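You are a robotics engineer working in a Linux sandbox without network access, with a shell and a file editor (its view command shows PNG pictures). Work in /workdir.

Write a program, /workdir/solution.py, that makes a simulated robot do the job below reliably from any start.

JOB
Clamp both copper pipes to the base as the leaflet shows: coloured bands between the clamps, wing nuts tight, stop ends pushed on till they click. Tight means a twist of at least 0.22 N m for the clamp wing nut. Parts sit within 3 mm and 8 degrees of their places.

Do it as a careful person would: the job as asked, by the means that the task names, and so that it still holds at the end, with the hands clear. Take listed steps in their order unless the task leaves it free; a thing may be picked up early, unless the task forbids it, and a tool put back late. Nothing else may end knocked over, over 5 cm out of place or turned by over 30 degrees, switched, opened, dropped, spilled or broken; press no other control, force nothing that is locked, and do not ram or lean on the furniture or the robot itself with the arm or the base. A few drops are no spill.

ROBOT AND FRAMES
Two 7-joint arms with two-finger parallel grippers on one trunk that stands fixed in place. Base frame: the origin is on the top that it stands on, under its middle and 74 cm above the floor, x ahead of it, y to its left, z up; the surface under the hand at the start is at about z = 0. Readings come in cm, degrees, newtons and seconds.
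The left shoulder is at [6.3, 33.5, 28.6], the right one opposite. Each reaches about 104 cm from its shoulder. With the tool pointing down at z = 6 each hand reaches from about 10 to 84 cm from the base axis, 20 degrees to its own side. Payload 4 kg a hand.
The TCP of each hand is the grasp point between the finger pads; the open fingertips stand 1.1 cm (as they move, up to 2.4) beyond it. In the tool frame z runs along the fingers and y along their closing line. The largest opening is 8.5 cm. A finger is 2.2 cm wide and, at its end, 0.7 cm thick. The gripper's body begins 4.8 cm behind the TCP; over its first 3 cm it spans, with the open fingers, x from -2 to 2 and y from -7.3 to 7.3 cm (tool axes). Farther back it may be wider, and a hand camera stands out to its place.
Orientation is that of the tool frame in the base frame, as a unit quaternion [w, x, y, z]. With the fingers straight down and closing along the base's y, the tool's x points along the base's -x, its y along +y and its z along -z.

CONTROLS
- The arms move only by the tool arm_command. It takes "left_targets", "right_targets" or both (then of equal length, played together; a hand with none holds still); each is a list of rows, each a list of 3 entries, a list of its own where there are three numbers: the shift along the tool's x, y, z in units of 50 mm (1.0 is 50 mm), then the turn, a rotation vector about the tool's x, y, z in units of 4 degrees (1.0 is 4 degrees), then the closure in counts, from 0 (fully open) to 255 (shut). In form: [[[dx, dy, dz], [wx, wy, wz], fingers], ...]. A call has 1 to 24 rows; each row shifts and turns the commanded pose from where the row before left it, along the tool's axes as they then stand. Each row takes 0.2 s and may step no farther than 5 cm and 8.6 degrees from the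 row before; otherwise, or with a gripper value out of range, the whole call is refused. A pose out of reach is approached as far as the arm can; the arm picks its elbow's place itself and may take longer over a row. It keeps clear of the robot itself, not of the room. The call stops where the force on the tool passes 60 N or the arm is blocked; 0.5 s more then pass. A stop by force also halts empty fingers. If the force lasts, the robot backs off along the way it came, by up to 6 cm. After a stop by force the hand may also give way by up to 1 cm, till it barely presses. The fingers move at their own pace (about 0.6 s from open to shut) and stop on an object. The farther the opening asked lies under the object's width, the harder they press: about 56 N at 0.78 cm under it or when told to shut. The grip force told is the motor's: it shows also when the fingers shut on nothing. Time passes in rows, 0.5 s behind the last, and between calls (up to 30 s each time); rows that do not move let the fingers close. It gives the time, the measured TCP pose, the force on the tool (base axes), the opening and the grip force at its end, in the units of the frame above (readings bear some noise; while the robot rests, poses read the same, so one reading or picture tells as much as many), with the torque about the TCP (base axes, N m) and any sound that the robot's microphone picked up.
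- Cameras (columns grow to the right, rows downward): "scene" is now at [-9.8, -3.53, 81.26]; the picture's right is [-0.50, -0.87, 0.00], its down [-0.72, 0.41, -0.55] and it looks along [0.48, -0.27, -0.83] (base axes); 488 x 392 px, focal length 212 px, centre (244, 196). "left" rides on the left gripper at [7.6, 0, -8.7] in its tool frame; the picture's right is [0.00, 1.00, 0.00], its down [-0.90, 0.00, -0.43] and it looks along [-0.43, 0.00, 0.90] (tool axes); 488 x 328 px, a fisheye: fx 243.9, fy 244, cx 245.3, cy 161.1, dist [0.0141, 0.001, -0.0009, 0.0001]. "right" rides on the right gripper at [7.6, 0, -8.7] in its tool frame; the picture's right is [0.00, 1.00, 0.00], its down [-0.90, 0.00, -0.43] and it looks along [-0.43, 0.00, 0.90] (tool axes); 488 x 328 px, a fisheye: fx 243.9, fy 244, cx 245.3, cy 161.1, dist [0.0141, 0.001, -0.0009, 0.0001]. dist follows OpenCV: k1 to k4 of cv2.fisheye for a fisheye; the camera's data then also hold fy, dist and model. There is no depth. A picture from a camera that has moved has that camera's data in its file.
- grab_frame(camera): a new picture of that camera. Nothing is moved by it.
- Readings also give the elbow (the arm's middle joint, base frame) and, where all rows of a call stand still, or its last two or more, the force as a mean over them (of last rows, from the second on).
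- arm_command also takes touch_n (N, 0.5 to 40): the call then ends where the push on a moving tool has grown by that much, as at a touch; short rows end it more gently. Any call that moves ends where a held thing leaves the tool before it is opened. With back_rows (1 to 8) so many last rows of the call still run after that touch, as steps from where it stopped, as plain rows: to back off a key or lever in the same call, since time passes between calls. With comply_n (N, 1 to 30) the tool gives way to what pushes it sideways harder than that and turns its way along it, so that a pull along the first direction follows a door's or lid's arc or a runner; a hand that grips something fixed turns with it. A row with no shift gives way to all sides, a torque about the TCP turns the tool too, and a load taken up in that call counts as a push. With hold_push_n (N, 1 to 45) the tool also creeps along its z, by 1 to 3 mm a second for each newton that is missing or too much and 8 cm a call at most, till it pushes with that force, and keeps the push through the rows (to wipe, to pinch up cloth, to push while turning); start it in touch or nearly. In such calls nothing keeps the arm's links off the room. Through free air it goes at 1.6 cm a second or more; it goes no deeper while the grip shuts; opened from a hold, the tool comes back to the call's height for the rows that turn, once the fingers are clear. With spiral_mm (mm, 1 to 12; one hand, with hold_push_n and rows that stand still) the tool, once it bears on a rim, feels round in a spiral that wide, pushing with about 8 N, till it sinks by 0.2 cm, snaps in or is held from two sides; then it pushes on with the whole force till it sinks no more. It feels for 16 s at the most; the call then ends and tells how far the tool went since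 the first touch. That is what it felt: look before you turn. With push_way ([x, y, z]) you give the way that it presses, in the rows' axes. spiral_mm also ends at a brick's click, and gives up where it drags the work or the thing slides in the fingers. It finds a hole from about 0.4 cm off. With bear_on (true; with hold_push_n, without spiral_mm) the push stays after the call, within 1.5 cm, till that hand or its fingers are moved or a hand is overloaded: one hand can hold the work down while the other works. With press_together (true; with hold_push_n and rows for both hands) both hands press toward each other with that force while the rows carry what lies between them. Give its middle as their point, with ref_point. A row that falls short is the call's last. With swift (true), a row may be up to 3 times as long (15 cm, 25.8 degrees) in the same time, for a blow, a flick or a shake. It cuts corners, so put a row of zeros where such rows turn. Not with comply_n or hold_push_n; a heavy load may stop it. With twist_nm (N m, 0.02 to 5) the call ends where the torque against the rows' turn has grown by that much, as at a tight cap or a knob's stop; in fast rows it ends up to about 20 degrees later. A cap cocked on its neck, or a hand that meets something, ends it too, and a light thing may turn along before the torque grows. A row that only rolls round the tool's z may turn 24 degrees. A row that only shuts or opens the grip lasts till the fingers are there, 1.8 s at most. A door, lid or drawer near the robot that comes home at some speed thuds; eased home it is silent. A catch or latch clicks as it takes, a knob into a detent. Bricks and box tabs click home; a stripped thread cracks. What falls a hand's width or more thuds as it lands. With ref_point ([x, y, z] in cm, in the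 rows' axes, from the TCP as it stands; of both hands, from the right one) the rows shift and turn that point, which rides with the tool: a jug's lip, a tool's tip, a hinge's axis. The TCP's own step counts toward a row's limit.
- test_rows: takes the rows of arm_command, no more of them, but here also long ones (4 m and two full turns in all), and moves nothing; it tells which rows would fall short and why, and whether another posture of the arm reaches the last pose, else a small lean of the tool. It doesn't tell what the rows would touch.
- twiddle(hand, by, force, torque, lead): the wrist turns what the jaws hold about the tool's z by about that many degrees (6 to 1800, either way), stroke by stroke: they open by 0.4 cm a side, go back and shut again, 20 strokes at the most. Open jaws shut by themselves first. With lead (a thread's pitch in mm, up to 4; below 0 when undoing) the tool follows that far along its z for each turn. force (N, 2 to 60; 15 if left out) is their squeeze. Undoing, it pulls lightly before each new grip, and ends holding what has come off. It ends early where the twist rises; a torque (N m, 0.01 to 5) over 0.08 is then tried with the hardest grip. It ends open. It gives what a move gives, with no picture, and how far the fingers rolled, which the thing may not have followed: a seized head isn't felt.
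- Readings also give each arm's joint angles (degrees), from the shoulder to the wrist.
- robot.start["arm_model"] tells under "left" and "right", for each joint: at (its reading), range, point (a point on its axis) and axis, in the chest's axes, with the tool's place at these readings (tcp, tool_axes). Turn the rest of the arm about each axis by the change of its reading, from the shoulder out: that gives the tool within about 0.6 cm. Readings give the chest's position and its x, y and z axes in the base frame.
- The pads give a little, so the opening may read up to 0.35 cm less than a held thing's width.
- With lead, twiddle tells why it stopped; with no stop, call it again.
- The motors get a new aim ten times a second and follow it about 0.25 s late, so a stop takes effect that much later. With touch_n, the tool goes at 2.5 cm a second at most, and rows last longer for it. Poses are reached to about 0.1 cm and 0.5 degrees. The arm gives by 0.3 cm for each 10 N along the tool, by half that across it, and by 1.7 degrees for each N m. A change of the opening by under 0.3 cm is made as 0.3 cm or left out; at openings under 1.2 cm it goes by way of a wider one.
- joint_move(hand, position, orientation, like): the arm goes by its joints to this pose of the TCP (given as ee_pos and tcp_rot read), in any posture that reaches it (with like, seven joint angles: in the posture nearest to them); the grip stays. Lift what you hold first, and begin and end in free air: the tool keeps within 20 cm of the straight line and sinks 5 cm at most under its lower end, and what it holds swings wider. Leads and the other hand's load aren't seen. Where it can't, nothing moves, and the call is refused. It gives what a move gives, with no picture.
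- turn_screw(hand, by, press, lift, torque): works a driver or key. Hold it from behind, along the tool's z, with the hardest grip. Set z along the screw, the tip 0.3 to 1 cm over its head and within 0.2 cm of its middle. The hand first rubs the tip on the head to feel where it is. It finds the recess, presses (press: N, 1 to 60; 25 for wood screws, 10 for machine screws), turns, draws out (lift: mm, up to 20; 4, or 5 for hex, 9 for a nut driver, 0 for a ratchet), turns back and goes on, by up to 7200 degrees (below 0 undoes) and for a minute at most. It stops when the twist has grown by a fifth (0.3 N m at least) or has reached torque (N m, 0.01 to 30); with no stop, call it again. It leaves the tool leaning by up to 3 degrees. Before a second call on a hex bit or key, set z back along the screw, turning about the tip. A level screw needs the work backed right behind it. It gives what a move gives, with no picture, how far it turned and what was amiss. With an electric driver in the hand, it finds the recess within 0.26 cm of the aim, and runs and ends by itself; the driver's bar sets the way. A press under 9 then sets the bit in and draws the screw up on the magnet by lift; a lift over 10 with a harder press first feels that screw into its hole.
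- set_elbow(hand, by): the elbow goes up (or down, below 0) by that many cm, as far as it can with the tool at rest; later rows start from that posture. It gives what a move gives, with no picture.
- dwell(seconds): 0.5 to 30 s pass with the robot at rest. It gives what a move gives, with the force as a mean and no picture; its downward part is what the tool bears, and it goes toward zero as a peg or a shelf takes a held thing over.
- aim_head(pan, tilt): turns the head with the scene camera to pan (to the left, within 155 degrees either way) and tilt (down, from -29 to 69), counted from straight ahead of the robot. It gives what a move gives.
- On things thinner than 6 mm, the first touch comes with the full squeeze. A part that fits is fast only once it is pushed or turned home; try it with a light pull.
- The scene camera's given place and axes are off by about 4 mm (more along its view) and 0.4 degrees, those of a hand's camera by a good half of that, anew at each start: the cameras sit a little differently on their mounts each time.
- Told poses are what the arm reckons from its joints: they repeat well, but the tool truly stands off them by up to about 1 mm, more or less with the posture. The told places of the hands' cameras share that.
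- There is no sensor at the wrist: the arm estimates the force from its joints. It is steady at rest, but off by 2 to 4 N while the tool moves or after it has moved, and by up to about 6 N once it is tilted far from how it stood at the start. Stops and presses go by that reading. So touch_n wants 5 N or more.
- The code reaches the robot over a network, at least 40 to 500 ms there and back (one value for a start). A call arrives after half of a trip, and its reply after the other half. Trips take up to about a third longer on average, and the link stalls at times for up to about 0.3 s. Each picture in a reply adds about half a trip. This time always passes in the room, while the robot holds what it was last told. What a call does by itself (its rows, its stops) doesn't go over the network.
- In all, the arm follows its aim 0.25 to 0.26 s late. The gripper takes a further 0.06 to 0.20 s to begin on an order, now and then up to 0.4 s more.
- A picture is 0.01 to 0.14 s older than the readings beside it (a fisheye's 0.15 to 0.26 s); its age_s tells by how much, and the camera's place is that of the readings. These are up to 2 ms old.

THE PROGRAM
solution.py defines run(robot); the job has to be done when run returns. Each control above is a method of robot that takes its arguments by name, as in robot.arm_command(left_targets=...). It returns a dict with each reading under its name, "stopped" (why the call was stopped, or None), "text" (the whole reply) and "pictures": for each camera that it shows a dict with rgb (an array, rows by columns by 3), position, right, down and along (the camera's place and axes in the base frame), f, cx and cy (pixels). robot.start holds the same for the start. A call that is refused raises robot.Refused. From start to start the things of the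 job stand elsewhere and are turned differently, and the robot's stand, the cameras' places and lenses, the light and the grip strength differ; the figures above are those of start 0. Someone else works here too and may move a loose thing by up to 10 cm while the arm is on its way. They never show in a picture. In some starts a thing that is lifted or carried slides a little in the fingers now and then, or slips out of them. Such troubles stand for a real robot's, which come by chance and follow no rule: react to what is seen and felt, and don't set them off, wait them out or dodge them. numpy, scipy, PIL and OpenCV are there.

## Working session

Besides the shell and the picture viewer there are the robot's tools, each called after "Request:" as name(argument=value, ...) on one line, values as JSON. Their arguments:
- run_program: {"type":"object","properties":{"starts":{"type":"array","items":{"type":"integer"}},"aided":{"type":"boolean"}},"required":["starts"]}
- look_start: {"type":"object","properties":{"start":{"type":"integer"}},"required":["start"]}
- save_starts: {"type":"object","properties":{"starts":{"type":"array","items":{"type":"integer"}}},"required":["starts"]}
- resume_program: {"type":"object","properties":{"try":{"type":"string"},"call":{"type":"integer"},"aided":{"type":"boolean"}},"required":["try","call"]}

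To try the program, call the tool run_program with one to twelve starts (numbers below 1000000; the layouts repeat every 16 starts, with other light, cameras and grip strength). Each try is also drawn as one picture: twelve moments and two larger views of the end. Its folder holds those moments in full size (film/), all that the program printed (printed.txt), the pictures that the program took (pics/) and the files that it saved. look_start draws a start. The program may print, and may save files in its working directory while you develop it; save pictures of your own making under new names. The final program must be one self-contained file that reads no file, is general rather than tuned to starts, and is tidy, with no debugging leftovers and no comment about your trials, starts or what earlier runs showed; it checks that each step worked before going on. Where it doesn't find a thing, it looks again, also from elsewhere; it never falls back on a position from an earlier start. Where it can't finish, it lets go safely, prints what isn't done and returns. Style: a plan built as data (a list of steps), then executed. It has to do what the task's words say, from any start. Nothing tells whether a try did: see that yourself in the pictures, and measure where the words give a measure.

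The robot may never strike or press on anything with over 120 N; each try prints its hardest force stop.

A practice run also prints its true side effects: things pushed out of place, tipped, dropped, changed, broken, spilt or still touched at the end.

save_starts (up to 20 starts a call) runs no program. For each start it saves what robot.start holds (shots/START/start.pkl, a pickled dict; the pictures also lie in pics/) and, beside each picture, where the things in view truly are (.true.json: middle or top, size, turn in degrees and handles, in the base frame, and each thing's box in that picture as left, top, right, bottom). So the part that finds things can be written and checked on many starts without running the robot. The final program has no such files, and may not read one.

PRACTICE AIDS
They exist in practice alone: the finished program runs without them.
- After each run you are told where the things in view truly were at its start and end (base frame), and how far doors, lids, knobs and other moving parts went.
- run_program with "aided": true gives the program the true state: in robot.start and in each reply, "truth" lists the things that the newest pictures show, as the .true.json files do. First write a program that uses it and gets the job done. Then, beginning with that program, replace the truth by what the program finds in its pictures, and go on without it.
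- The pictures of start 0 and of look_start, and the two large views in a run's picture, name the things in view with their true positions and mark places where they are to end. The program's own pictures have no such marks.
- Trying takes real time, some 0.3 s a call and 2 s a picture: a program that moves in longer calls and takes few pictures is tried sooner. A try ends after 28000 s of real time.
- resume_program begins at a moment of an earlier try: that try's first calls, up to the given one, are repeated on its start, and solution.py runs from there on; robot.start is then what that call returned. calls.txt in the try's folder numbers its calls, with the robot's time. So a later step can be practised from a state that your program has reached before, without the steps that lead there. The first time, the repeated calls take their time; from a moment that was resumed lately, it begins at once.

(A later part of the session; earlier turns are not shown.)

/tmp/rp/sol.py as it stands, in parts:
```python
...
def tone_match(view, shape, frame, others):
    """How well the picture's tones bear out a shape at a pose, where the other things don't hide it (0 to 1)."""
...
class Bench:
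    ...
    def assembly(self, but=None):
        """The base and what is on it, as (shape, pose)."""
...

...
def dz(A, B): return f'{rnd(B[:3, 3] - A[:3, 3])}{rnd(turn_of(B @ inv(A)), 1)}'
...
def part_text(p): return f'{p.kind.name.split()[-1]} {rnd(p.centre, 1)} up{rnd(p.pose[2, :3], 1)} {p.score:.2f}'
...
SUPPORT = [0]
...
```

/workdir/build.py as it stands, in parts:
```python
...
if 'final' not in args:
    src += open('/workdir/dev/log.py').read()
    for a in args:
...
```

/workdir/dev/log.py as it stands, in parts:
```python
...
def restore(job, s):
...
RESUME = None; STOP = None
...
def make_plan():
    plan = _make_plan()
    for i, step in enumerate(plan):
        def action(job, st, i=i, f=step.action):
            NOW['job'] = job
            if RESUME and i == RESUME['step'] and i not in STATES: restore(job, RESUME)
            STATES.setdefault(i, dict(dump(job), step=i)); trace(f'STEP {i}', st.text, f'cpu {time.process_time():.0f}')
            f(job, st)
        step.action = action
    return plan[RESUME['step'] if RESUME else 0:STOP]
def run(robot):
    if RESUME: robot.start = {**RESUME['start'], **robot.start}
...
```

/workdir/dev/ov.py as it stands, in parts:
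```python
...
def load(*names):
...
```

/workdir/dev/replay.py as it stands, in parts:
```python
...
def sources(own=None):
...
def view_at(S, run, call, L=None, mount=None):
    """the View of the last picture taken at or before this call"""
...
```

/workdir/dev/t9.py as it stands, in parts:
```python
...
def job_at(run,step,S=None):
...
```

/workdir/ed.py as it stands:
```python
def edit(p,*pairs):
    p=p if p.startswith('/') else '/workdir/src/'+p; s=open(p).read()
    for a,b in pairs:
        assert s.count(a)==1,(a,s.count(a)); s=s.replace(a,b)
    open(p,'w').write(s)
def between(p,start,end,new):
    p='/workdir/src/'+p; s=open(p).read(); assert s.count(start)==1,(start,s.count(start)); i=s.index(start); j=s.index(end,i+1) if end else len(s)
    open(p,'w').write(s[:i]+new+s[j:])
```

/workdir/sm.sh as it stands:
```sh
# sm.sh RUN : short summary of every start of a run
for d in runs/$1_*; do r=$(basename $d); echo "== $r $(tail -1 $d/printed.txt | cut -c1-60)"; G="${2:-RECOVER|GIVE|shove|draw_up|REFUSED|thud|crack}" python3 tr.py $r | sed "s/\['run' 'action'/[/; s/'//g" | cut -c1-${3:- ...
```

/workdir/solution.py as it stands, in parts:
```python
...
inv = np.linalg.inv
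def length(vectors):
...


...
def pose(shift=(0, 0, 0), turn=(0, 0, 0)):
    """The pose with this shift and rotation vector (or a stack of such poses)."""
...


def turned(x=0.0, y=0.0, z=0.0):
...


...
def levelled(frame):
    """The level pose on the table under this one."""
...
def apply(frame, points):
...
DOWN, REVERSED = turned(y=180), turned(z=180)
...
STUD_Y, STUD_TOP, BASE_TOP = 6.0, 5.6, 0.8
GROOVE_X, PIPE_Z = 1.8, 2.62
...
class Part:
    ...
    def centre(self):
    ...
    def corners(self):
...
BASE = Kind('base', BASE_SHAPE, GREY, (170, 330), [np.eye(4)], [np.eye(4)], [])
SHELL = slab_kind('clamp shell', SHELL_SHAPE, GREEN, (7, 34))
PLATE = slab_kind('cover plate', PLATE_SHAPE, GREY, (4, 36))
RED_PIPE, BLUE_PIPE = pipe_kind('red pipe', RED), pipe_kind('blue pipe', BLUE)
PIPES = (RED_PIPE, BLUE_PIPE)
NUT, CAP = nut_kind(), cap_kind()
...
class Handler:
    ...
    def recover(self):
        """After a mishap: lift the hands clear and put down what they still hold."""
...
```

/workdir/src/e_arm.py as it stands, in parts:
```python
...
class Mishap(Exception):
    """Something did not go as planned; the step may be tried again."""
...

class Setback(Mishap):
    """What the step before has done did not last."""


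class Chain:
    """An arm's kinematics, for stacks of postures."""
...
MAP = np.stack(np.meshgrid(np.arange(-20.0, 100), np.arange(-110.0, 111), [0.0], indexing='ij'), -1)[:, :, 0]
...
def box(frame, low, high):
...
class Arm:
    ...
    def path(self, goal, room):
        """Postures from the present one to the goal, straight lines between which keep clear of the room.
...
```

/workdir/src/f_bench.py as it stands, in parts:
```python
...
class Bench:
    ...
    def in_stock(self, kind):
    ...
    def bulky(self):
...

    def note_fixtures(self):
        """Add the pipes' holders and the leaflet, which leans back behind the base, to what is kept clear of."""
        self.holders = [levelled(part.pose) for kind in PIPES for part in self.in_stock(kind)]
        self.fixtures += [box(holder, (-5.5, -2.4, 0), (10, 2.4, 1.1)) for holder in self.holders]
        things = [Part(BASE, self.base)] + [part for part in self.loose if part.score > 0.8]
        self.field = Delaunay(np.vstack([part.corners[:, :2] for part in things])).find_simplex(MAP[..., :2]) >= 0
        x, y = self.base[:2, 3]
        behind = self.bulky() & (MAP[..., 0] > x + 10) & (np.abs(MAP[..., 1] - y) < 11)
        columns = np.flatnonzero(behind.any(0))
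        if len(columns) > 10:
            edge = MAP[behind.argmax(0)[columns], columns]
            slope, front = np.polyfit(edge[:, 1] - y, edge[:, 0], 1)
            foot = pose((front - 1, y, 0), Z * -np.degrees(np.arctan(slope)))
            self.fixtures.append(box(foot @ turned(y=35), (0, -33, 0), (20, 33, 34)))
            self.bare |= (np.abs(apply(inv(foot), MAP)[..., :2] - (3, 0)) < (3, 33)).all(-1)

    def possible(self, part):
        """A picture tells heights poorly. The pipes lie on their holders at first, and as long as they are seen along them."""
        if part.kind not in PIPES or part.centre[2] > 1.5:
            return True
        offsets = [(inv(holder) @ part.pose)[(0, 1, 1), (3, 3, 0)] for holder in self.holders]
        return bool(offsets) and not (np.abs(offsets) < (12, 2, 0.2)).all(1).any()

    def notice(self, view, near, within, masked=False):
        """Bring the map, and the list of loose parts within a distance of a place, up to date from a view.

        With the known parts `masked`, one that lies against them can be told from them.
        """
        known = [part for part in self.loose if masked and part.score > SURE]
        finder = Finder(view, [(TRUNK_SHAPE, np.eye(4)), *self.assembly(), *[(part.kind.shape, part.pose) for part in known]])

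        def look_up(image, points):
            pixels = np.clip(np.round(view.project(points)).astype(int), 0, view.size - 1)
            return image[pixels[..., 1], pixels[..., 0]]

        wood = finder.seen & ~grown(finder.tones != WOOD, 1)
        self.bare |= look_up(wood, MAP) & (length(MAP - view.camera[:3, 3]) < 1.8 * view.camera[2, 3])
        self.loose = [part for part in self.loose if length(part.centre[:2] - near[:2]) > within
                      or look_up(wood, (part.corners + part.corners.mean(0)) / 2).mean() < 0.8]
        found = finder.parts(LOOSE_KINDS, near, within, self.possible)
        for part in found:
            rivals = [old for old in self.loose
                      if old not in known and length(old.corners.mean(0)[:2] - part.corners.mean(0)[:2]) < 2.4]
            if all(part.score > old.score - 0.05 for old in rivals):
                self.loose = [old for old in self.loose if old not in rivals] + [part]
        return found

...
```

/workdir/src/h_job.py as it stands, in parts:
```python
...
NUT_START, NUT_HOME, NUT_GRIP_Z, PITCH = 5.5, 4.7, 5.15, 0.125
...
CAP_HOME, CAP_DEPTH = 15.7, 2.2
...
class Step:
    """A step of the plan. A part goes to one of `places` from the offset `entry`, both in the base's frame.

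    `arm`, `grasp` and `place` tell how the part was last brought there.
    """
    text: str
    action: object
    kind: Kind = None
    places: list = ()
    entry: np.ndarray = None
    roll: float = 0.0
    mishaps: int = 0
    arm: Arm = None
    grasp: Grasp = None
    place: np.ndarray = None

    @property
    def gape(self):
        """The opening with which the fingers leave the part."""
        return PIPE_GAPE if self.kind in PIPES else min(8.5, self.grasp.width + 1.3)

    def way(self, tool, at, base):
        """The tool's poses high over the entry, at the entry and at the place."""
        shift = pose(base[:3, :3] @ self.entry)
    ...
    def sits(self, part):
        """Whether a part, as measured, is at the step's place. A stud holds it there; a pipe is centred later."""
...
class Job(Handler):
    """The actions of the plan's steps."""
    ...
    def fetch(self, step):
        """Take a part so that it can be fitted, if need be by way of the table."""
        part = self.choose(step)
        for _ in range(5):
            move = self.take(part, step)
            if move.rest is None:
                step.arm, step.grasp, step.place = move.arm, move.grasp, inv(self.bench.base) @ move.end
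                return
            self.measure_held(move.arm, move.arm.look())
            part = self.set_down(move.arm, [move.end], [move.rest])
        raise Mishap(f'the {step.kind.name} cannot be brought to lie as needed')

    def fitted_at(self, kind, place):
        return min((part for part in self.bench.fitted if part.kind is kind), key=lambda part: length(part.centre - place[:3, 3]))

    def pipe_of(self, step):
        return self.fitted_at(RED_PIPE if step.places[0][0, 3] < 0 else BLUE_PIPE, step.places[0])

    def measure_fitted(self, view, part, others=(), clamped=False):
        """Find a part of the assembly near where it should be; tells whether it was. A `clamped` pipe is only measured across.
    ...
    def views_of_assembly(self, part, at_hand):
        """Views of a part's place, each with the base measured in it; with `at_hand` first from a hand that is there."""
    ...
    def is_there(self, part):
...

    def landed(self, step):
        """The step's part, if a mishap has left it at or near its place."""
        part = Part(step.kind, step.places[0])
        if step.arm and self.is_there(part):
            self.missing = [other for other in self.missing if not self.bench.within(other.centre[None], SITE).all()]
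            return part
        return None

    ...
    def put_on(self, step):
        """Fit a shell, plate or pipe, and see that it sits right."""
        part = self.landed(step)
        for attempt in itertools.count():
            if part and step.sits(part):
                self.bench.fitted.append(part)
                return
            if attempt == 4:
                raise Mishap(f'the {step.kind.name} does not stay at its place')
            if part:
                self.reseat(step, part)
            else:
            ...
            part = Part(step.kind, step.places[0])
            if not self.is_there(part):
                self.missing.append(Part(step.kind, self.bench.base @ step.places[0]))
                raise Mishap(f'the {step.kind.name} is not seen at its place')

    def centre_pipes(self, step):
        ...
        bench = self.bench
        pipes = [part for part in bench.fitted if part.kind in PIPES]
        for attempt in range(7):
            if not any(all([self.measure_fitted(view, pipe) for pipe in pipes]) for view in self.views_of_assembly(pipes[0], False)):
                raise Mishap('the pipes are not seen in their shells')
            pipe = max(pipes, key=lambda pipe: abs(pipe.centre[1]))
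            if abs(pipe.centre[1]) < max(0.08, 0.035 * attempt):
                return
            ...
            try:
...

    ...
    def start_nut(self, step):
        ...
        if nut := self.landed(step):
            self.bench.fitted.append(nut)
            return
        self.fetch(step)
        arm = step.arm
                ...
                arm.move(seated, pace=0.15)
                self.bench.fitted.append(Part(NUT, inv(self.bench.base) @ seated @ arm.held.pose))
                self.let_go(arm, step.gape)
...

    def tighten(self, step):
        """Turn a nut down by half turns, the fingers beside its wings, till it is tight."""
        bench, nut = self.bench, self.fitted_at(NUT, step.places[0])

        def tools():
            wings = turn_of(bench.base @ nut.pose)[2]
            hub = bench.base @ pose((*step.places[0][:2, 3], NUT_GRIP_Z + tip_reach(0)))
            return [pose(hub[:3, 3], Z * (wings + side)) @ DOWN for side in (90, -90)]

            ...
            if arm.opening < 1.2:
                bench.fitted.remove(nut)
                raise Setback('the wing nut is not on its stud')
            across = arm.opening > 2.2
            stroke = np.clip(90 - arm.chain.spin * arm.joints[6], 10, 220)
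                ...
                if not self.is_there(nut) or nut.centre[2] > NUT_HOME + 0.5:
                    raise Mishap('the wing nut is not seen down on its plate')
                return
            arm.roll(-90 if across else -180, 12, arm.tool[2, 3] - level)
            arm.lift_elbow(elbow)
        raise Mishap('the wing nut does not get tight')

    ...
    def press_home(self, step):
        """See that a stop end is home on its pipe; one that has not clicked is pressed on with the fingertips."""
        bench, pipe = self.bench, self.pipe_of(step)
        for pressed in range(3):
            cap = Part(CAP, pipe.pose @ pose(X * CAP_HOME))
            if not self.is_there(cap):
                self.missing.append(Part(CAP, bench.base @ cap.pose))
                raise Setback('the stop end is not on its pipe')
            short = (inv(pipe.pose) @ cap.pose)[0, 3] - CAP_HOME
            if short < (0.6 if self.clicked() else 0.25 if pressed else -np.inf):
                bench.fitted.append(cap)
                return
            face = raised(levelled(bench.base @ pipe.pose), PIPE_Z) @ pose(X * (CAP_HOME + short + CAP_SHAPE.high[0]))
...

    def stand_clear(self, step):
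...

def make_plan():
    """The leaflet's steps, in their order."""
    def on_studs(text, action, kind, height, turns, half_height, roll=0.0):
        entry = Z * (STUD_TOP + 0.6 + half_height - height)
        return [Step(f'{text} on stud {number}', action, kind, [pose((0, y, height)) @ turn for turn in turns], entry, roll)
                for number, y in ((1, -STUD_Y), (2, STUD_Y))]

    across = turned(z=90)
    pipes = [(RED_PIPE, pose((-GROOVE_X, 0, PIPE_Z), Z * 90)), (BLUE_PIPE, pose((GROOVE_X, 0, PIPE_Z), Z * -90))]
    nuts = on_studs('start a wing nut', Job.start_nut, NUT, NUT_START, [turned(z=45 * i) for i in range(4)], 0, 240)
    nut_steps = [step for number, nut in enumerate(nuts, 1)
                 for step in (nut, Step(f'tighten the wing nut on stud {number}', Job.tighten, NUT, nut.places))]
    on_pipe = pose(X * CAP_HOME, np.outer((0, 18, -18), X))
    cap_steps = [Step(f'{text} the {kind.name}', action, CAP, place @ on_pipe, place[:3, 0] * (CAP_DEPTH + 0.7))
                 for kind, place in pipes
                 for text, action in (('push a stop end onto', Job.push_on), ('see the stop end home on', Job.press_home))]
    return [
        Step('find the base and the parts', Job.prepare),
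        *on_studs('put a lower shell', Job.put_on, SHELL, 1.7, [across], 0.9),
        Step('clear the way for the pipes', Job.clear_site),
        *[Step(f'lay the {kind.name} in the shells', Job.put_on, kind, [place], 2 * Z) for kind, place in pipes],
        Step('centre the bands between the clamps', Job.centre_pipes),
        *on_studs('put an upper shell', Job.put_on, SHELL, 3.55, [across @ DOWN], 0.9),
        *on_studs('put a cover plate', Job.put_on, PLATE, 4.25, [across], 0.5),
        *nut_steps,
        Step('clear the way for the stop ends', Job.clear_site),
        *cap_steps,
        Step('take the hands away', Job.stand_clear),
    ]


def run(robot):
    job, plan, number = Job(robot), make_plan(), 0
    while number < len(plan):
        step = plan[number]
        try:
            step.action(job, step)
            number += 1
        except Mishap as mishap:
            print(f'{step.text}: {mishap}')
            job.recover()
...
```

```bash
cd /workdir; cat > e1.py <<'EOF'
from ed import *
edit('e_arm.py', ('''class Setback(Mishap):
    """What the step before has done did not last."""


''', ''))
edit('h_job.py',
('''    `arm`, `grasp` and `place` tell how the part was last brought there.
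    """
    text: str
    action: object
    kind: Kind = None
    places: list = ()
    entry: np.ndarray = None
    roll: float = 0.0
    mishaps: int = 0
    arm: Arm = None
    grasp: Grasp = None
    place: np.ndarray = None
''', '''    `needs` lists the steps that this one builds on. `arm`, `grasp` and `place` tell how the part
    was last brought there, and `part` how it sits.
    """
    text: str
    action: object
    needs: list = ()
    kind: Kind = None
    places: list = ()
    entry: np.ndarray = None
    roll: float = 0.0
    done: bool = False
    mishaps: int = 0
    arm: Arm = None
    grasp: Grasp = None
    place: np.ndarray = None
    part: Part = None
'''),
('''        """Take a part so that it can be fitted, if need be by way of the table."""
''', '''        """Take a part so that it can be fitted, if need be by way of the table."""
        self.confirm(step.needs)
'''),
('''    def fitted_at(self, kind, place):
        return min((part for part in self.bench.fitted if part.kind is kind), key=lambda part: length(part.centre - place[:3, 3]))

    def pipe_of(self, step):
        return self.fitted_at(RED_PIPE if step.places[0][0, 3] < 0 else BLUE_PIPE, step.places[0])
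''', '''    def note_fitted(self, step, part):
        step.part = part
        self.bench.fitted.append(part)

    def pipe_of(self, step):
        kind = RED_PIPE if step.places[0][0, 3] < 0 else BLUE_PIPE
        return next(part for part in self.bench.fitted if part.kind is kind)
'''),
('''    def landed(self, step):
''', '''    def confirm(self, steps, at_hand=True):
        """See that the parts of earlier steps are still at their places."""
        if not steps:
            return
        for view in self.views_of_assembly(steps[-1].part, at_hand):
            steps = [step for step in steps if not self.measure_fitted(view, step.part)]
            if not steps:
                return
        self.redo(steps[0])

    def redo(self, step):
        """The step's part has to be looked for and fitted again."""
        step.done = False
        self.bench.fitted = [part for part in self.bench.fitted if part is not step.part]
        self.missing.append(Part(step.kind, self.bench.base @ step.places[0]))
        raise Mishap(f'the {step.kind.name} is not found at its place')

    def landed(self, step):
'''),
('''                self.bench.fitted.append(part)
                return
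            if attempt == 4:''', '''                self.note_fitted(step, part)
                return
            if attempt == 4:'''),
('''            if not self.is_there(part):
                self.missing.append(Part(step.kind, self.bench.base @ step.places[0]))
                raise Mishap(f'the {step.kind.name} is not seen at its place')
''', '''            if not self.is_there(part):
                self.redo(step)
'''),
('''        pipes = [part for part in bench.fitted if part.kind in PIPES]
        for attempt in range(7):
            if not any(all([self.measure_fitted(view, pipe) for pipe in pipes]) for view in self.views_of_assembly(pipes[0], False)):
                raise Mishap('the pipes are not seen in their shells')
            pipe = max(pipes, key=lambda pipe: abs(pipe.centre[1]))
''', '''        for attempt in range(7):
            self.confirm(step.needs, at_hand=False)
            pipe = max((laying.part for laying in step.needs), key=lambda pipe: abs(pipe.centre[1]))
'''),
('''            self.bench.fitted.append(nut)
            return
''', '''            self.note_fitted(step, nut)
            return
'''),
('''self.bench.fitted.append(Part(NUT, inv(self.bench.base) @ seated @ arm.held.pose))''', '''self.note_fitted(step, Part(NUT, inv(self.bench.base) @ seated @ arm.held.pose))'''),
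('''        bench, nut = self.bench, self.fitted_at(NUT, step.places[0])
''', '''        bench, (starting,) = self.bench, step.needs
        nut = starting.part
'''),
('''pose((*step.places[0][:2, 3], NUT_GRIP_Z''', '''pose((*starting.places[0][:2, 3], NUT_GRIP_Z'''),
('''                bench.fitted.remove(nut)
                raise Setback('the wing nut is not on its stud')
''', '''                self.redo(starting)
'''),
('''                    raise Mishap('the wing nut is not seen down on its plate')
                return
''', '''                    raise Mishap('the wing nut is not seen down on its plate')
                self.confirm(starting.needs)
                return
'''),
('''        bench, pipe = self.bench, self.pipe_of(step)
        for pressed in range(3):''', '''        bench, (pushing,) = self.bench, step.needs
        pipe = self.pipe_of(pushing)
        for pressed in range(3):'''),
('''                self.missing.append(Part(CAP, bench.base @ cap.pose))
                raise Setback('the stop end is not on its pipe')
''', '''                self.redo(pushing)
'''),
('''                bench.fitted.append(cap)
''', '''                self.note_fitted(pushing, cap)
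'''),
)
between('h_job.py', 'def make_plan():', None, '''def make_plan():
    """The leaflet's steps, in their order."""
    def on_studs(text, action, onto, kind, height, turns, half_height, roll=0.0):
        entry = Z * (STUD_TOP + 0.6 + half_height - height)
        return [Step(f'{text} on stud {i + 1}', action, onto[i:i + 1], kind, [pose((0, y, height)) @ turn for turn in turns], entry, roll)
                for i, y in enumerate((-STUD_Y, STUD_Y))]

    across = turned(z=90)
    grooves = [(RED_PIPE, pose((-GROOVE_X, 0, PIPE_Z), Z * 90)), (BLUE_PIPE, pose((GROOVE_X, 0, PIPE_Z), Z * -90))]
    on_pipe = pose(X * CAP_HOME, np.outer((0, 18, -18), X))
    lower_shells = on_studs('put a lower shell', Job.put_on, [], SHELL, 1.7, [across], 0.9)
    pipes = [Step(f'lay the {kind.name} in the shells', Job.put_on, lower_shells, kind, [place], 2 * Z) for kind, place in grooves]
    upper_shells = on_studs('put an upper shell', Job.put_on, [], SHELL, 3.55, [across @ DOWN], 0.9)
    plates = on_studs('put a cover plate', Job.put_on, upper_shells, PLATE, 4.25, [across], 0.5)
    nuts = on_studs('start a wing nut', Job.start_nut, plates, NUT, NUT_START, [turned(z=45 * i) for i in range(4)], 0, 240)
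    caps = [Step(f'push a stop end onto the {kind.name}', Job.push_on, [], CAP, place @ on_pipe, place[:3, 0] * (CAP_DEPTH + 0.7))
            for kind, place in grooves]
    return [
        Step('find the base and the parts', Job.prepare),
        *lower_shells,
        Step('clear the way for the pipes', Job.clear_site),
        *pipes,
        Step('centre the bands between the clamps', Job.centre_pipes, pipes),
        *upper_shells,
        *plates,
        *nuts,
        Step('tighten the wing nut on stud 1', Job.tighten, nuts[:1]),
        Step('tighten the wing nut on stud 2', Job.tighten, nuts[1:]),
        Step('clear the way for the stop ends', Job.clear_site),
        caps[0],
        Step('see the stop end home on the red pipe', Job.press_home, caps[:1]),
        caps[1],
        Step('see the stop end home on the blue pipe', Job.press_home, caps[1:]),
        Step('take the hands away', Job.stand_clear),
    ]


def run(robot):
    job, plan = Job(robot), make_plan()
    while to_do := [step for step in plan if not step.done]:
        step = to_do[0]
        try:
            step.action(job, step)
            step.done = True
        except Mishap as mishap:
            print(f'{step.text}: {mishap}')
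            job.recover()
            step.mishaps += 1
            if step.mishaps == 8:
                print('Not done:', '; '.join(step.text for step in plan if not step.done and step.action is not Job.stand_clear))
                with contextlib.suppress(Mishap):
                    job.stand_clear(step)
                return
    print('Done.')
''')
between('f_bench.py', '    def note_fixtures(self):', '    def notice(self', '''    def note_fixtures(self):
        """Add the leaflet, which leans back behind the base, and the pipes' holders to what is kept clear of."""
        x, y = self.base[:2, 3]
        behind = self.bulky() & (MAP[..., 0] > x + 10) & (np.abs(MAP[..., 1] - y) < 11)
        columns = np.flatnonzero(behind.any(0))
        if len(columns) > 10:
            edge = MAP[behind.argmax(0)[columns], columns]
            slope, front = np.polyfit(edge[:, 1] - y, edge[:, 0], 1)
            foot = pose((front - 1, y, 0), Z * -np.degrees(np.arctan(slope)))
            self.fixtures.append(box(foot @ turned(y=35), (0, -33, 0), (20, 33, 34)))
            self.bare |= (np.abs(apply(inv(foot), MAP)[..., :2] - (3, 0)) < (3, 33)).all(-1)
        self.loose = list(filter(self.possible, self.loose))
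        self.holders = [levelled(part.pose) for kind in PIPES for part in self.in_stock(kind)]
        self.fixtures += [box(holder, (-5.5, -2.4, 0), (10, 2.4, 1.1)) for holder in self.holders]
        things = [Part(BASE, self.base)] + [part for part in self.loose if part.score > 0.8]
        self.field = Delaunay(np.vstack([part.corners[:, :2] for part in things])).find_simplex(MAP[..., :2]) >= 0

    def possible(self, part):
        """Nothing lies within a fixture: such a part is one drawn on the leaflet.

        A picture tells heights poorly. The pipes lie on their holders at first, and as long as they are seen along them.
        """
        if any((np.abs(inv(frame)[:3] @ part.pose[:, 3]) < half - 1.5).all() for frame, half in self.fixtures):
            return False
        if part.kind not in PIPES or part.centre[2] > 1.5:
            return True
        offsets = [(inv(holder) @ part.pose)[(0, 1, 1), (3, 3, 0)] for holder in self.holders]
        return bool(offsets) and not (np.abs(offsets) < (12, 2, 0.2)).all(1).any()

''')
edit('/workdir/dev/log.py',
("""            if RESUME and i == RESUME['step'] and i not in STATES: restore(job, RESUME)
""", """            if RESUME and i == RESUME['step'] and i not in STATES:
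                restore(job, RESUME)
                for e in plan[:i]:
                    same = [p for p in job.bench.fitted if p.kind is e.kind and length(p.centre - e.places[0][:3, 3]) < 1.3]
                    e.done, e.part, e.arm = True, same[0] if same else None, job.arms[0]
"""),
("    return plan[RESUME['step'] if RESUME else 0:STOP]", "    for e in plan[:RESUME['step'] if RESUME else 0]: e.done = True\n    return plan[:STOP]"))
EOF
python3 e1.py && python3 build.py && grep -n "Setback\|fitted_at" solution.py; awk 'length>135' src/*.py | cut -c1-200
```

```text
2197 lines
            via = start + chance.random() * (goal - start) + size * chance.normal((0, -15, 0, 0, 0, 0, 0), (30, 22, 15, 30, 22, 38, 60))
        return [Step(f'{text} on stud {i + 1}', action, onto[i:i + 1], kind, [pose((0, y, height)) @ turn for turn in turns], entry, roll)
```

```bash
cd /workdir; cat > e1.py <<'EOF'
from ed import *
edit('h_job.py',
('def confirm(self, steps, at_hand=True):', 'def confirm(self, steps, at_hand=False):'),
('self.confirm(step.needs, at_hand=False)', 'self.confirm(step.needs)'),
('self.confirm(starting.needs)', 'self.confirm(starting.needs, at_hand=True)'),
('''        return [Step(f'{text} on stud {i + 1}', action, onto[i:i + 1], kind, [pose((0, y, height)) @ turn for turn in turns], entry, roll)
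''', '''        return [Step(f'{text} on stud {i + 1}', action, onto[i:i + 1], kind, pose((0, y, height)) @ turns, entry, roll)
'''),
('''                print('Not done:', '; '.join(step.text for step in plan if not step.done and step.action is not Job.stand_clear))
                with contextlib.suppress(Mishap):
                    job.stand_clear(step)
''', '''                with contextlib.suppress(Mishap):
                    job.stand_clear(step)
                    plan[-1].done = True
                print('Not done:', '; '.join(step.text for step in plan if not step.done))
'''),
('''    while to_do := [step for step in plan if not step.done]:
        step = to_do[0]
''', '''    while step := next((step for step in plan if not step.done), None):
'''))
edit('e_arm.py', ('''            via = start + chance.random() * (goal - start) + size * chance.normal((0, -15, 0, 0, 0, 0, 0), (30, 22, 15, 30, 22, 38, 60))
''', '''            via = start + chance.random() * (goal - start)
            via += size * chance.normal((0, -15, 0, 0, 0, 0, 0), (30, 22, 15, 30, 22, 38, 60))
'''))
EOF
python3 e1.py && python3 build.py && cat > dev/t40.py <<'EOF'
# plate under a tightened nut, in the view at hand; false parts on the leaflet
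import sys; sys.path.insert(0,'/workdir/dev')
from t9 import *
from multiprocessing import Pool
def one(run):
    S=sources(); S.OUT=open(os.devnull,'w'); L=load(run); out=[]
    for step,y in ((13,-6),(15,6)):
        S,job=job_at(run,step,S); v=view_at(S,run,L['states'][step]['call'],L)
        p=min((p for p in job.bench.fitted if p.kind is S.PLATE),key=lambda p:abs(p.centre[1]-y)); b=p.pose.copy()
        ok=job.measure_fitted(v,p); out.append((ok,S.SUPPORT[0],round(S.tone_match(v,p.kind.shape,job.bench.base@p.pose,job.bench.assembly(but=p)),2),S.dz(b,p.pose)))
    S,job=job_at(run,1,S)
    return run,out,[S.part_text(p) for p in job.bench.loose if not job.bench.possible(p)]
runs=[os.path.basename(d) for d in sorted(glob.glob('/workdir/runs/042_*'))]
for r in Pool(4).imap(one,runs): print(*r)
EOF
python3 dev/t40.py; nproc
```

```text
2198 lines
042_start155 [(True, np.float64(0.91), np.float64(1.0), '[-0.06, 0.05, 0.0][0.0, 0.3, -1.2]'), (True, np.float64(0.9), np.float64(1.0), '[0.09, 0.0, 0.0][0.1, 0.1, -1.0]')] []
042_start156 [(True, np.float64(0.97), np.float64(1.0), '[0.03, 0.0, 0.0][-0.2, -0.1, -0.5]'), (True, np.float64(1.0), np.float64(1.0), '[0.07, -0.11, 0.0][-0.1, -0.1, -0.5]')] []
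042_start157 [(True, np.float64(1.0), np.float64(1.0), '[0.0, 0.05, 0.0][-0.1, -0.1, -1.0]'), (False, np.float64(0.75), np.float64(0.27), '[0.0, 0.0, 0.0][0.0, 0.0, 0.0]')] ['nut [60.3, 42.1, 1.0] up[-0.9, 0.0, -0.4] 0.83']
042_start158 [(True, np.float64(0.98), np.float64(1.0), '[0.08, -0.02, 0.0][-0.1, -0.4, 0.1]'), (True, np.float64(0.96), np.float64(1.0), '[-0.05, -0.02, 0.0][-0.3, -0.1, -0.6]')] []
042_start159 [(True, np.float64(0.98), np.float64(1.0), '[0.01, 0.03, 0.0][0.1, 0.0, -0.1]'), (True, np.float64(0.99), np.float64(1.0), '[0.06, -0.04, 0.0][-0.2, 0.0, -0.5]')] []
042_start160 [(True, np.float64(0.99), np.float64(1.0), '[0.01, 0.07, 0.0][0.3, -0.1, -0.8]'), (True, np.float64(0.97), np.float64(1.0), '[0.09, -0.02, 0.0][-0.1, -0.2, -0.8]')] []
042_start161 [(True, np.float64(0.98), np.float64(1.0), '[0.0, 0.04, 0.0][-0.2, -0.2, -0.8]'), (True, np.float64(0.96), np.float64(1.0), '[-0.06, 0.01, 0.0][-0.1, 0.3, -1.0]')] []
042_start162 [(True, np.float64(0.88), np.float64(1.0), '[0.05, 0.04, 0.0][-0.2, 0.0, -0.6]'), (True, np.float64(0.99), np.float64(1.0), '[0.05, -0.08, 0.0][0.1, -0.1, -0.7]')] []
042_start163 [(True, np.float64(0.87), np.float64(1.0), '[0.01, 0.05, 0.0][-0.2, -0.1, -1.5]'), (True, np.float64(1.0), np.float64(1.0), '[0.01, 0.12, 0.0][0.1, 0.4, -0.5]')] []
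042_start164 [(True, np.float64(0.96), np.float64(1.0), '[0.19, 0.12, 0.0][0.2, -0.3, -1.0]'), (True, np.float64(0.92), np.float64(1.0), '[0.05, -0.09, 0.0][-0.1, -0.2, -0.7]')] []
042_start165 [(True, np.float64(0.93), np.float64(1.0), '[-0.11, 0.06, 0.0][-0.2, 0.2, -0.7]'), (True, np.float64(1.0), np.float64(1.0), '[-0.07, -0.07, 0.0][-0.1, 0.5, -4.3]')] []
042_start166 [(True, np.float64(0.92), np.float64(1.0), '[-0.03, 0.13, 0.0][0.1, 0.3, -1.0]'), (True, np.float64(0.99), np.float64(1.0), '[0.06, 0.18, 0.0][0.1, -0.2, -1.1]')] []
2
```

Request:
run_program(starts=[167,168,169,170,171,172,173,174,175,176,177,178])

```text
start 167: the program ran to its end; ended at 1596 s after 876 calls; force stops 0; side effects: none; picture: runs/043_start167/film.png
truly, at the start (base frame, cm): 
truly, at the end (base frame, cm): clamp shell middle [33.1, 27.5, 1.7], turned 90.0 degrees; clamp shell middle [33.1, 27.5, 3.5], turned 90.0 degrees; clamp cover plate middle [33.2, 27.6, 4.2], turned -91.0 degrees; clamp cover plate middle [33.2, 15.5, 4.2], turned 89.0 degrees; red banded pipe middle [31.3, 23.7, 2.6], turned -169.0 degrees; blue banded pipe middle [34.9, 19.3, 2.6], turned 0.0 degrees; clamp wing nut middle [33.1, 27.4, 5.8], turned -112.0 degrees; clamp wing nut middle [33.1, 15.4, 5.8], turned 51.0 degrees; pipe stop end middle [34.9, 5.8, 2.6], turned 178.0 degrees; pipe stop end middle [31.3, 37.2, 2.6], turned -171.0 degrees; red pipe holder middle [46.7, 37.0, 0.8], turned -93.0 degrees
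put a lower shell on stud 2: the fingers did not close on the clamp shell as they should
Done.

start 168: the program ran to its end; ended at 1673 s after 790 calls; force stops 0; side effects: none; picture: runs/043_start168/film.png
truly, at the start (base frame, cm): 
truly, at the end (base frame, cm): clamp shell middle [32.6, -10.9, 1.7], turned 90.0 degrees; clamp shell middle [32.7, -23.0, 3.5], turned -90.0 degrees; clamp cover plate middle [32.7, -11.0, 4.2], turned -90.0 degrees; clamp shell middle [32.7, -22.9, 1.7], turned 90.0 degrees; clamp shell middle [32.6, -10.9, 3.5], turned 90.0 degrees; clamp cover plate middle [32.8, -23.0, 4.2], turned 91.0 degrees; red banded pipe middle [30.8, -14.8, 2.6], turned 179.0 degrees; blue banded pipe middle [34.5, -19.1, 2.6], turned 0.0 degrees; clamp wing nut middle [32.7, -11.0, 5.8], turned -22.0 degrees; clamp wing nut middle [32.8, -23.0, 5.8], turned -111.0 degrees; pipe stop end middle [30.7, -1.2, 2.6], turned 49.0 degrees; pipe stop end middle [34.6, -32.6, 2.6], turned 170.0 degrees; blue pipe holder middle [45.5, -37.0, 0.8], turned -90.0 degrees
Done.

start 169: the program ran to its end; ended at 1644 s after 807 calls; force stops 0; side effects: none; picture: runs/043_start169/film.png
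truly, at the start (base frame, cm): clamp shell middle [26.6, 39.5, 0.9], turned -168.0 degrees; clamp shell middle [12.6, 49.8, 0.9], turned -124.0 degrees; clamp cover plate middle [53.0, 34.2, 0.5], turned 30.0 degrees; clamp shell middle [14.7, 26.2, 0.9], turned -45.0 degrees; clamp shell middle [11.5, -8.6, 0.9], turned -75.0 degrees; clamp cover plate middle [40.2, 3.6, 0.5], turned -171.0 degrees; red banded pipe middle [43.8, 40.4, 1.9], turned -94.0 degrees; blue banded pipe middle [50.9, 7.7, 1.9], turned -73.0 degrees; clamp wing nut middle [41.7, 66.8, 0.6], turned 160.0 degrees; clamp wing nut middle [33.2, -2.8, 0.6], turned -86.0 degrees; pipe stop end middle [18.6, 37.8, 1.5], turned 61.0 degrees; pipe stop end middle [17.1, 9.0, 1.5], turned 108.0 degrees; blue pipe holder middle [51.0, 7.4, 0.8], turned -73.0 degrees; red pipe holder middle [43.8, 40.7, 0.8], turned -94.0 degrees; clamp base middle [33.0, 22.0, 2.8], turned -90.0 degrees; black parts bin middle [64.0, 70.0, 3.0], turned -90.0 degrees
truly, at the end (base frame, cm): clamp shell middle [32.9, 27.7, 3.5], turned 90.0 degrees; clamp cover plate middle [33.0, 15.8, 4.2], turned 90.0 degrees; clamp shell middle [32.9, 27.7, 1.7], turned -90.0 degrees; clamp shell middle [32.9, 15.7, 3.5], turned 90.0 degrees; clamp cover plate middle [32.9, 27.6, 4.2], turned 90.0 degrees; red banded pipe middle [31.1, 23.8, 2.6], turned -180.0 degrees; blue banded pipe middle [34.7, 19.5, 2.6], turned -4.0 degrees; clamp wing nut middle [32.9, 27.7, 5.8], turned -89.0 degrees; clamp wing nut middle [32.9, 15.7, 5.8], turned -114.0 degrees; pipe stop end middle [34.7, 6.0, 2.6], turned -21.0 degrees; pipe stop end middle [31.1, 37.3, 2.6], turned 30.0 degrees; red pipe holder middle [43.8, 40.7, 0.8],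 turned -94.0 degrees
Done.

start 170: the program ran to its end; ended at 1703 s after 866 calls; force stops 0; side effects: none; picture: runs/043_start170/film.png
truly, at the start (base frame, cm): 
truly, at the end (base frame, cm): clamp shell middle [32.5, -13.6, 1.7], turned 89.0 degrees; clamp shell middle [32.5, -13.4, 3.5], turned -91.0 degrees; clamp cover plate middle [32.4, -13.6, 4.2], turned -91.0 degrees; clamp shell middle [32.8, -1.6, 1.7], turned -91.0 degrees; clamp shell middle [32.8, -1.5, 3.5], turned 89.0 degrees; clamp cover plate middle [32.7, -1.5, 4.2], turned 90.0 degrees; red banded pipe middle [30.9, -5.3, 2.6], turned 174.0 degrees; blue banded pipe middle [34.4, -9.8, 2.6], turned -5.0 degrees; clamp wing nut middle [32.5, -13.5, 5.8], turned -118.0 degrees; clamp wing nut middle [32.7, -1.5, 5.8], turned 154.0 degrees; pipe stop end middle [31.2, 8.2, 2.6], turned 173.0 degrees; pipe stop end middle [34.1, -23.3, 2.6], turned 10.0 degrees
put an upper shell on stud 2: the fingers did not close on the clamp shell as they should
start a wing nut on stud 1: stopped in row 4 (left hand): the held thing left the tool; the commanded pose is now the measured one
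Done.

start 171: the program ran to its end; ended at 1499 s after 805 calls; force stops 0; side effects: none; picture: runs/043_start171/film.png
truly, at the start (base frame, cm): 
truly, at the end (base frame, cm): clamp shell middle [32.9, 27.6, 3.5], turned 90.0 degrees; clamp cover plate middle [33.0, 15.7, 4.2], turned -90.0 degrees; clamp shell middle [32.9, 27.6, 1.7], turned 90.0 degrees; clamp shell middle [32.9, 15.7, 3.5], turned 90.0 degrees; clamp cover plate middle [32.9, 27.7, 4.2], turned 90.0 degrees; red banded pipe middle [31.1, 23.8, 2.6], turned -175.0 degrees; blue banded pipe middle [34.7, 19.4, 2.6], turned 6.0 degrees; clamp wing nut middle [33.0, 15.6, 5.8], turned -128.0 degrees; clamp wing nut middle [32.9, 27.6, 5.8], turned -166.0 degrees; pipe stop end middle [34.8, 5.9, 2.6], turned -80.0 degrees; pipe stop end middle [31.1, 37.3, 2.6], turned 38.0 degrees
put a cover plate on stud 2: the fingers did not close on the cover plate as they should
Done.

start 172: the program ran to its end; ended at 1814 s after 862 calls; force stops 0; side effects: none; picture: runs/043_start172/film.png
truly, at the start (base frame, cm): 
truly, at the end (base frame, cm): clamp shell middle [27.7, 12.8, 1.7], turned 91.0 degrees; clamp shell middle [27.7, 12.8, 3.5], turned 91.0 degrees; clamp cover plate middle [27.9, 0.7, 4.2], turned -89.0 degrees; clamp shell middle [27.8, 0.8, 1.7], turned -89.0 degrees; clamp shell middle [27.8, 0.9, 3.5], turned 91.0 degrees; clamp cover plate middle [27.7, 12.8, 4.2], turned 91.0 degrees; red banded pipe middle [25.9, 9.0, 2.6], turned 176.0 degrees; blue banded pipe middle [29.6, 4.6, 2.6], turned -2.0 degrees; clamp wing nut middle [27.7, 12.8, 5.8], turned 16.0 degrees; clamp wing nut middle [27.9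, 0.8, 5.8], turned 163.0 degrees; pipe stop end middle [29.7, -8.9, 2.6], turned -26.0 degrees; pipe stop end middle [25.8, 22.5, 2.6], turned 180.0 degrees; black parts bin middle [59.0, 55.0, 3.0], turned -90.0 degrees
Done.

start 173: the program ran to its end; ended at 1628 s after 768 calls; force stops 0; side effects: none; picture: runs/043_start173/film.png
truly, at the start (base frame, cm): clamp shell middle [21.7, 19.9, 0.9], turned 75.0 degrees; clamp shell middle [9.1, 45.6, 0.9], turned -73.0 degrees; clamp cover plate middle [19.8, 44.8, 0.5], turned 149.0 degrees; clamp shell middle [27.6, 5.0, 0.9], turned -143.0 degrees; clamp shell middle [12.6, -7.3, 0.9], turned -63.0 degrees; clamp cover plate middle [37.4, -9.4, 0.5], turned -180.0 degrees; red banded pipe middle [43.3, 43.8, 1.9], turned -95.0 degrees; blue banded pipe middle [42.9, 4.9, 1.9], turned -88.0 degrees; clamp wing nut middle [31.2, 55.2, 1.1], turned -86.0 degrees; clamp wing nut middle [43.2, -14.2, 0.6], turned 3.0 degrees; pipe stop end middle [21.6, 34.1, 1.5], turned 71.0 degrees; pipe stop end middle [13.9, 12.6, 1.5], turned 101.0 degrees; blue pipe holder middle [43.0, 4.6, 0.8], turned -88.0 degrees; red pipe holder middle [43.3, 44.1, 0.8], turned -95.0 degrees; pipe run leaflet middle [62.7, 25.6, 13.3], turned -84.0 degrees; clamp base middle [33.0, 22.0, 2.8], turned -90.0 degrees
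truly, at the end (base frame, cm): clamp shell middle [33.2, 27.4, 1.7], turned -90.0 degrees; clamp shell middle [33.2, 27.4, 3.5], turned 90.0 degrees; clamp cover plate middle [33.2, 27.4, 4.2], turned -90.0 degrees; clamp shell middle [33.1, 15.5, 3.5], turned 90.0 degrees; clamp cover plate middle [33.1, 15.6, 4.2], turned -91.0 degrees; red banded pipe middle [31.4, 23.7, 2.6], turned 177.0 degrees; blue banded pipe middle [35.0, 19.4, 2.6], turned -2.0 degrees; clamp wing nut middle [33.1, 15.5, 5.8], turned 58.0 degrees; clamp wing nut middle [33.1, 27.5, 5.8], turned 10.0 degrees; pipe stop end middle [34.9, 5.9, 2.6], turned -31.0 degrees; pipe stop end middle [31.5, 37.2, 2.6], turned 166.0 degrees; red pipe holder middle [43.3, 44.1, 0.8], turned -95.0 degrees
Done.

start 174: the program ran to its end; ended at 1583 s after 775 calls; force stops 0; side effects: none; picture: runs/043_start174/film.png
truly, at the start (base frame, cm): 
truly, at the end (base frame, cm): clamp cover plate middle [33.2, 27.4, 4.2], turned 89.0 degrees; clamp shell middle [33.2, 27.5, 1.7], turned 89.0 degrees; clamp shell middle [33.2, 27.4, 3.5], turned -91.0 degrees; clamp cover plate middle [32.9, 15.5, 4.2], turned 89.0 degrees; red banded pipe middle [31.3, 23.6, 2.6], turned 179.0 degrees; blue banded pipe middle [34.8, 19.2, 2.6], turned -7.0 degrees; clamp wing nut middle [33.1, 27.5, 5.8], turned -131.0 degrees; clamp wing nut middle [32.9, 15.5, 5.8], turned 64.0 degrees; pipe stop end middle [31.6, 37.1, 2.6], turned 124.0 degrees; pipe stop end middle [34.5, 5.7, 2.6], turned 20.0 degrees
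Done.

start 175: the program ran to its end; ended at 1617 s after 760 calls; force stops 0; side effects: none; picture: runs/043_start175/film.png
truly, at the start (base frame, cm): 
truly, at the end (base frame, cm): clamp shell middle [33.1, 27.7, 1.7], turned 90.0 degrees; clamp shell middle [33.1, 27.8, 3.5], turned 90.0 degrees; clamp cover plate middle [33.2, 15.6, 4.2], turned 89.0 degrees; clamp shell middle [33.1, 15.8, 3.5], turned 90.0 degrees; clamp cover plate middle [33.1, 27.7, 4.2], turned -89.0 degrees; red banded pipe middle [31.3, 23.9, 2.6], turned -180.0 degrees; blue banded pipe middle [34.9, 19.6, 2.6], turned -2.0 degrees; clamp wing nut middle [33.1, 15.7, 5.8], turned -117.0 degrees; clamp wing nut middle [33.0, 27.7, 5.8], turned 13.0 degrees; pipe stop end middle [35.0, 6.1, 2.6], turned 106.0 degrees; pipe stop end middle [31.3, 37.6, 2.6], turned -49.0 degrees; red pipe holder middle [45.4, 46.4, 0.8], turned -81.0 degrees
Done.

start 176: the program ran to its end; ended at 1554 s after 795 calls; force stops 0; side effects: none; picture: runs/043_start176/film.png
truly, at the start (base frame, cm): clamp shell middle [12.1, -13.3, 0.9], turned 170.0 degrees; clamp shell middle [21.2, 11.6, 0.9], turned -66.0 degrees; clamp cover plate middle [28.6, 2.2, 0.5], turned -2.0 degrees; clamp shell middle [33.4, -55.0, 0.9], turned -123.0 degrees; clamp shell middle [15.3, -42.8, 0.9], turned -63.0 degrees; clamp cover plate middle [20.8, -18.2, 0.5], turned 31.0 degrees; red banded pipe middle [45.6, -2.4, 1.9], turned -96.0 degrees; blue banded pipe middle [47.8, -38.0, 1.9], turned -110.0 degrees; clamp wing nut middle [34.5, 6.7, 0.6], turned -150.0 degrees; clamp wing nut middle [32.3, -43.1, 0.6], turned 5.0 degrees; pipe stop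 end middle [14.6, -5.9, 1.5], turned 73.0 degrees; pipe stop end middle [17.3, -29.1, 1.5], turned 124.0 degrees; red pipe holder middle [45.6, -2.1, 0.8], turned -96.0 degrees; clamp base middle [33.0, -18.0, 2.8], turned -90.0 degrees; grey parts bin middle [64.0, -66.0, 3.0], turned -90.0 degrees; blue pipe holder middle [47.7, -38.3, 0.8], turned -110.0 degrees
truly, at the end (base frame, cm): clamp shell middle [32.9, -11.7, 1.7], turned 90.0 degrees; clamp shell middle [32.9, -23.6, 3.5], turned -90.0 degrees; clamp cover plate middle [32.9, -11.7, 4.2], turned -89.0 degrees; clamp shell middle [32.9, -23.6, 1.7], turned -90.0 degrees; clamp shell middle [32.9, -11.7, 3.5], turned 90.0 degrees; clamp cover plate middle [33.0, -23.6, 4.2], turned 90.0 degrees; red banded pipe middle [31.1, -15.4, 2.6], turned -176.0 degrees; blue banded pipe middle [34.7, -19.8, 2.6], turned 5.0 degrees; clamp wing nut middle [33.0, -23.7, 5.8], turned -176.0 degrees; clamp wing nut middle [32.9, -11.7, 5.8], turned -33.0 degrees; pipe stop end middle [31.1, -1.9, 2.6], turned 8.0 degrees; pipe stop end middle [34.8, -33.3, 2.6], turned 55.0 degrees; blue pipe holder middle [47.7, -38.3, 0.8], turned -110.0 degrees
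put a cover plate on stud 2: the fingers did not close on the cover plate as they should
push a stop end onto the blue pipe: the stop end is held the wrong way round
Done.

start 177: the program ran to its end; ended at 1794 s after 818 calls; force stops 0; side effects: none; picture: runs/043_start177/film.png
truly, at the start (base frame, cm): clamp shell middle [21.7, 44.3, 0.9], turned 112.0 degrees; clamp shell middle [14.7, 54.8, 0.9], turned -65.0 degrees; clamp cover plate middle [20.1, 18.8, 0.5], turned -159.0 degrees; clamp shell middle [29.5, 5.3, 0.9], turned 7.0 degrees; clamp shell middle [14.1, -10.2, 0.9], turned -67.0 degrees; clamp cover plate middle [55.4, 14.7, 0.5], turned 166.0 degrees; red banded pipe middle [46.3, 41.9, 1.9], turned -105.0 degrees; blue banded pipe middle [44.9, 2.6, 1.9], turned -87.0 degrees; clamp wing nut middle [33.3, 55.6, 0.6], turned 112.0 degrees; clamp wing nut middle [39.9, -18.6, 0.6], turned 36.0 degrees; pipe stop end middle [34.4, 40.7, 1.5], turned 116.0 degrees; pipe stop end middle [11.4, 15.7, 1.5], turned 116.0 degrees; red pipe holder middle [46.4, 42.2, 0.8], turned -105.0 degrees; black parts bin middle [64.0, 70.0, 3.0], turned -90.0 degrees; blue pipe holder middle [44.9, 2.3, 0.8], turned -87.0 degrees; clamp base middle [33.0, 22.0, 2.8], turned -90.0 degrees
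truly, at the end (base frame, cm): clamp shell middle [32.9, 28.2, 1.7], turned -89.0 degrees; clamp shell middle [32.9, 28.2, 3.5], turned 91.0 degrees; clamp cover plate middle [33.1, 16.2, 4.2], turned -89.0 degrees; clamp shell middle [33.2, 16.2, 3.5], turned 91.0 degrees; clamp cover plate middle [32.9, 28.2, 4.2], turned 91.0 degrees; red banded pipe middle [31.2, 24.3, 2.6], turned 174.0 degrees; blue banded pipe middle [34.9, 20.1, 2.6], turned 1.0 degrees; clamp wing nut middle [32.8, 28.2, 5.8], turned -157.0 degrees; clamp wing nut middle [33.1, 16.2, 5.8], turned 74.0 degrees; pipe stop end middle [30.9, 37.8, 2.6], turned 174.0 degrees; pipe stop end middle [35.2, 6.6, 2.6], turned 114.0 degrees; red pipe holder middle [46.4, 42.2, 0.8], turned -105.0 degrees
Done.

start 178: the program ran to its end; ended at 1493 s after 763 calls; force stops 0; side effects: none; picture: runs/043_start178/film.png
truly, at the start (base frame, cm): 
truly, at the end (base frame, cm): clamp shell middle [28.0, 0.7, 1.7], turned -91.0 degrees; clamp shell middle [28.0, 0.8, 3.5], turned -91.0 degrees; clamp cover plate middle [28.2, 12.7, 4.2], turned 89.0 degrees; clamp shell middle [28.1, 12.7, 1.7], turned 89.0 degrees; clamp shell middle [28.1, 12.7, 3.5], turned 89.0 degrees; clamp cover plate middle [28.0, 0.9, 4.2], turned -90.0 degrees; red banded pipe middle [26.3, 9.0, 2.6], turned -179.0 degrees; blue banded pipe middle [29.8, 4.5, 2.6], turned 1.0 degrees; clamp wing nut middle [28.0, 0.8, 5.8], turned 98.0 degrees; clamp wing nut middle [28.2, 12.8, 5.8], turned -11.0 degrees; pipe stop end middle [29.6, -9.0, 2.6], turned 147.0 degrees; pipe stop end middle [26.5, 22.6, 2.6], turned -178.0 degrees; black parts bin middle [59.0, 55.0, 3.0], turned -90.0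 degrees
Done.
```

```bash
cd /workdir; python3 build.py final; cp solution.py keep/final_043.py; cp -r src keep/src_043; grep -h "measure_fitted False" runs/043_*/trace.txt | wc -l; for d in runs/043_*; do echo $d $(grep "measure_fitted" $d/trace.txt | sed -E 's/.*fitted (.).* s([0-9.]+).*/\1\2/; s/T//; s/0\././'); done; sh sm.sh 043 "RECOVER|REFUSED|thud|crack" 150
```

```text
2092 lines
0
runs/043_start167 .99 .99 1.0 .96 .97 .99 1.0 .97 .96 .99 .97 .98 .98 .97 .97 .96 .95 .97 .96 .91 .91 .99 .96 .97 .97 .95 .92 .99 .95 1.0 .98 1.0 .88 .92 .9 .85
runs/043_start168 .89 .95 .99 .98 .96 1.0 .99 .96 .97 .96 .98 .95 .9 .9 .93 .97 .97 .97 .92 .99 .92 .97 .89 .87 .82 1.0 .93 .79 .81
runs/043_start169 .98 .99 1.0 .98 1.0 1.0 .98 .98 .97 .97 .97 .97 .94 .99 .93 .84 .97 1.0 .97 1.0 .85 .96 .81 .98 .99 .98 .94 .9 .9 .94
runs/043_start170 .99 1.0 1.0 1.0 .96 .99 .99 .96 .96 .97 .97 .99 .97 .98 1.0 .98 .9 .94 .98 .97 .87 .88 .98 .96 .97 1.0 .94 .9 1.0 1.0 .88
runs/043_start171 1.0 .88 .99 .95 .96 .98 .99 .96 .94 .95 .97 .99 .92 .93 .93 .91 .84 .96 .94 .87 .96 .95 .92 1.0 1.0 .89 .93 .91 .89
runs/043_start172 .99 .99 1.0 .99 .98 1.0 .98 .99 .98 .99 .97 .98 .98 .99 .95 1.0 .91 .8 .94 1.0 .92 1.0 .84 .96 .96 .98 1.0 .98 .79 .88 .9 .75
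runs/043_start173 .97 .96 1.0 1.0 .99 1.0 1.0 .97 .98 .98 .97 .99 .98 .97 .98 1.0 .95 .9 .96 .98 .98 .98 .95 .98 .92 1.0 1.0 .88 .93 .93 .97 .93
runs/043_start174 .99 .92 1.0 .98 .98 1.0 .98 .98 .96 .99 .93 .97 .96 .94 .96 .98 .95 .98 1.0 .93 .96 .98 .77 .99 1.0 .98 .9 .91 1.0 .99 .94
runs/043_start175 1.0 .99 .98 .99 .95 .99 .98 .98 .93 .94 .97 .97 .96 .97 .96 .99 .89 .78 .97 .99 .95 .97 .95 .95 1.0 1.0 .94 .92 .9 .9
runs/043_start176 .99 1.0 .99 .99 .96 .99 .98 .98 .95 .98 .97 .96 .94 .86 .95 .97 .88 .93 .99 .94 1.0 .98 .99 1.0 .88 .76 1.0 1.0 .81
runs/043_start177 .96 .99 .96 .93 .99 .99 1.0 .97 .97 .96 .98 .96 .97 .96 .95 .89 .91 .79 .98 .98 .93 .96 .83 .97 1.0 1.0 .9 1.0 1.0 .93 .93
runs/043_start178 .98 .98 1.0 .97 .97 .99 .98 .96 .95 .96 .95 .91 .96 .98 .9 .9 .97 .97 .8 .97 .9 .93 .98 .95 .81 1.0 .95 .82
== 043_start167 Done.
119 RECOVER the fingers did not close on the clamp shell as they should [ put_on fetch take grab fail]
== 043_start168 Done.
== 043_start169 Done.
== 043_start170 Done.
283 RECOVER the fingers did not close on the clamp shell as they should [ put_on fetch take grab fail]
451 RECOVER stopped in row 4 (left hand): the held thing left the tool; the commanded pose is now the measured one [ start_nut fetch take lift move pl
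568 REFUSED joint_move it found no way there; nothing moved
== 043_start171 Done.
339 RECOVER the fingers did not close on the cover plate as they should [ put_on fetch take grab fail]
== 043_start172 Done.
459 REFUSED joint_move it found no way there; nothing moved
553 REFUSED joint_move it found no way there; nothing moved
== 043_start173 Done.
== 043_start174 Done.
== 043_start175 Done.
== 043_start176 Done.
340 RECOVER the fingers did not close on the cover plate as they should [ put_on fetch take grab fail]
730 RECOVER the stop end is held the wrong way round [ push_on fetch held]
== 043_start177 Done.
== 043_start178 Done.
```

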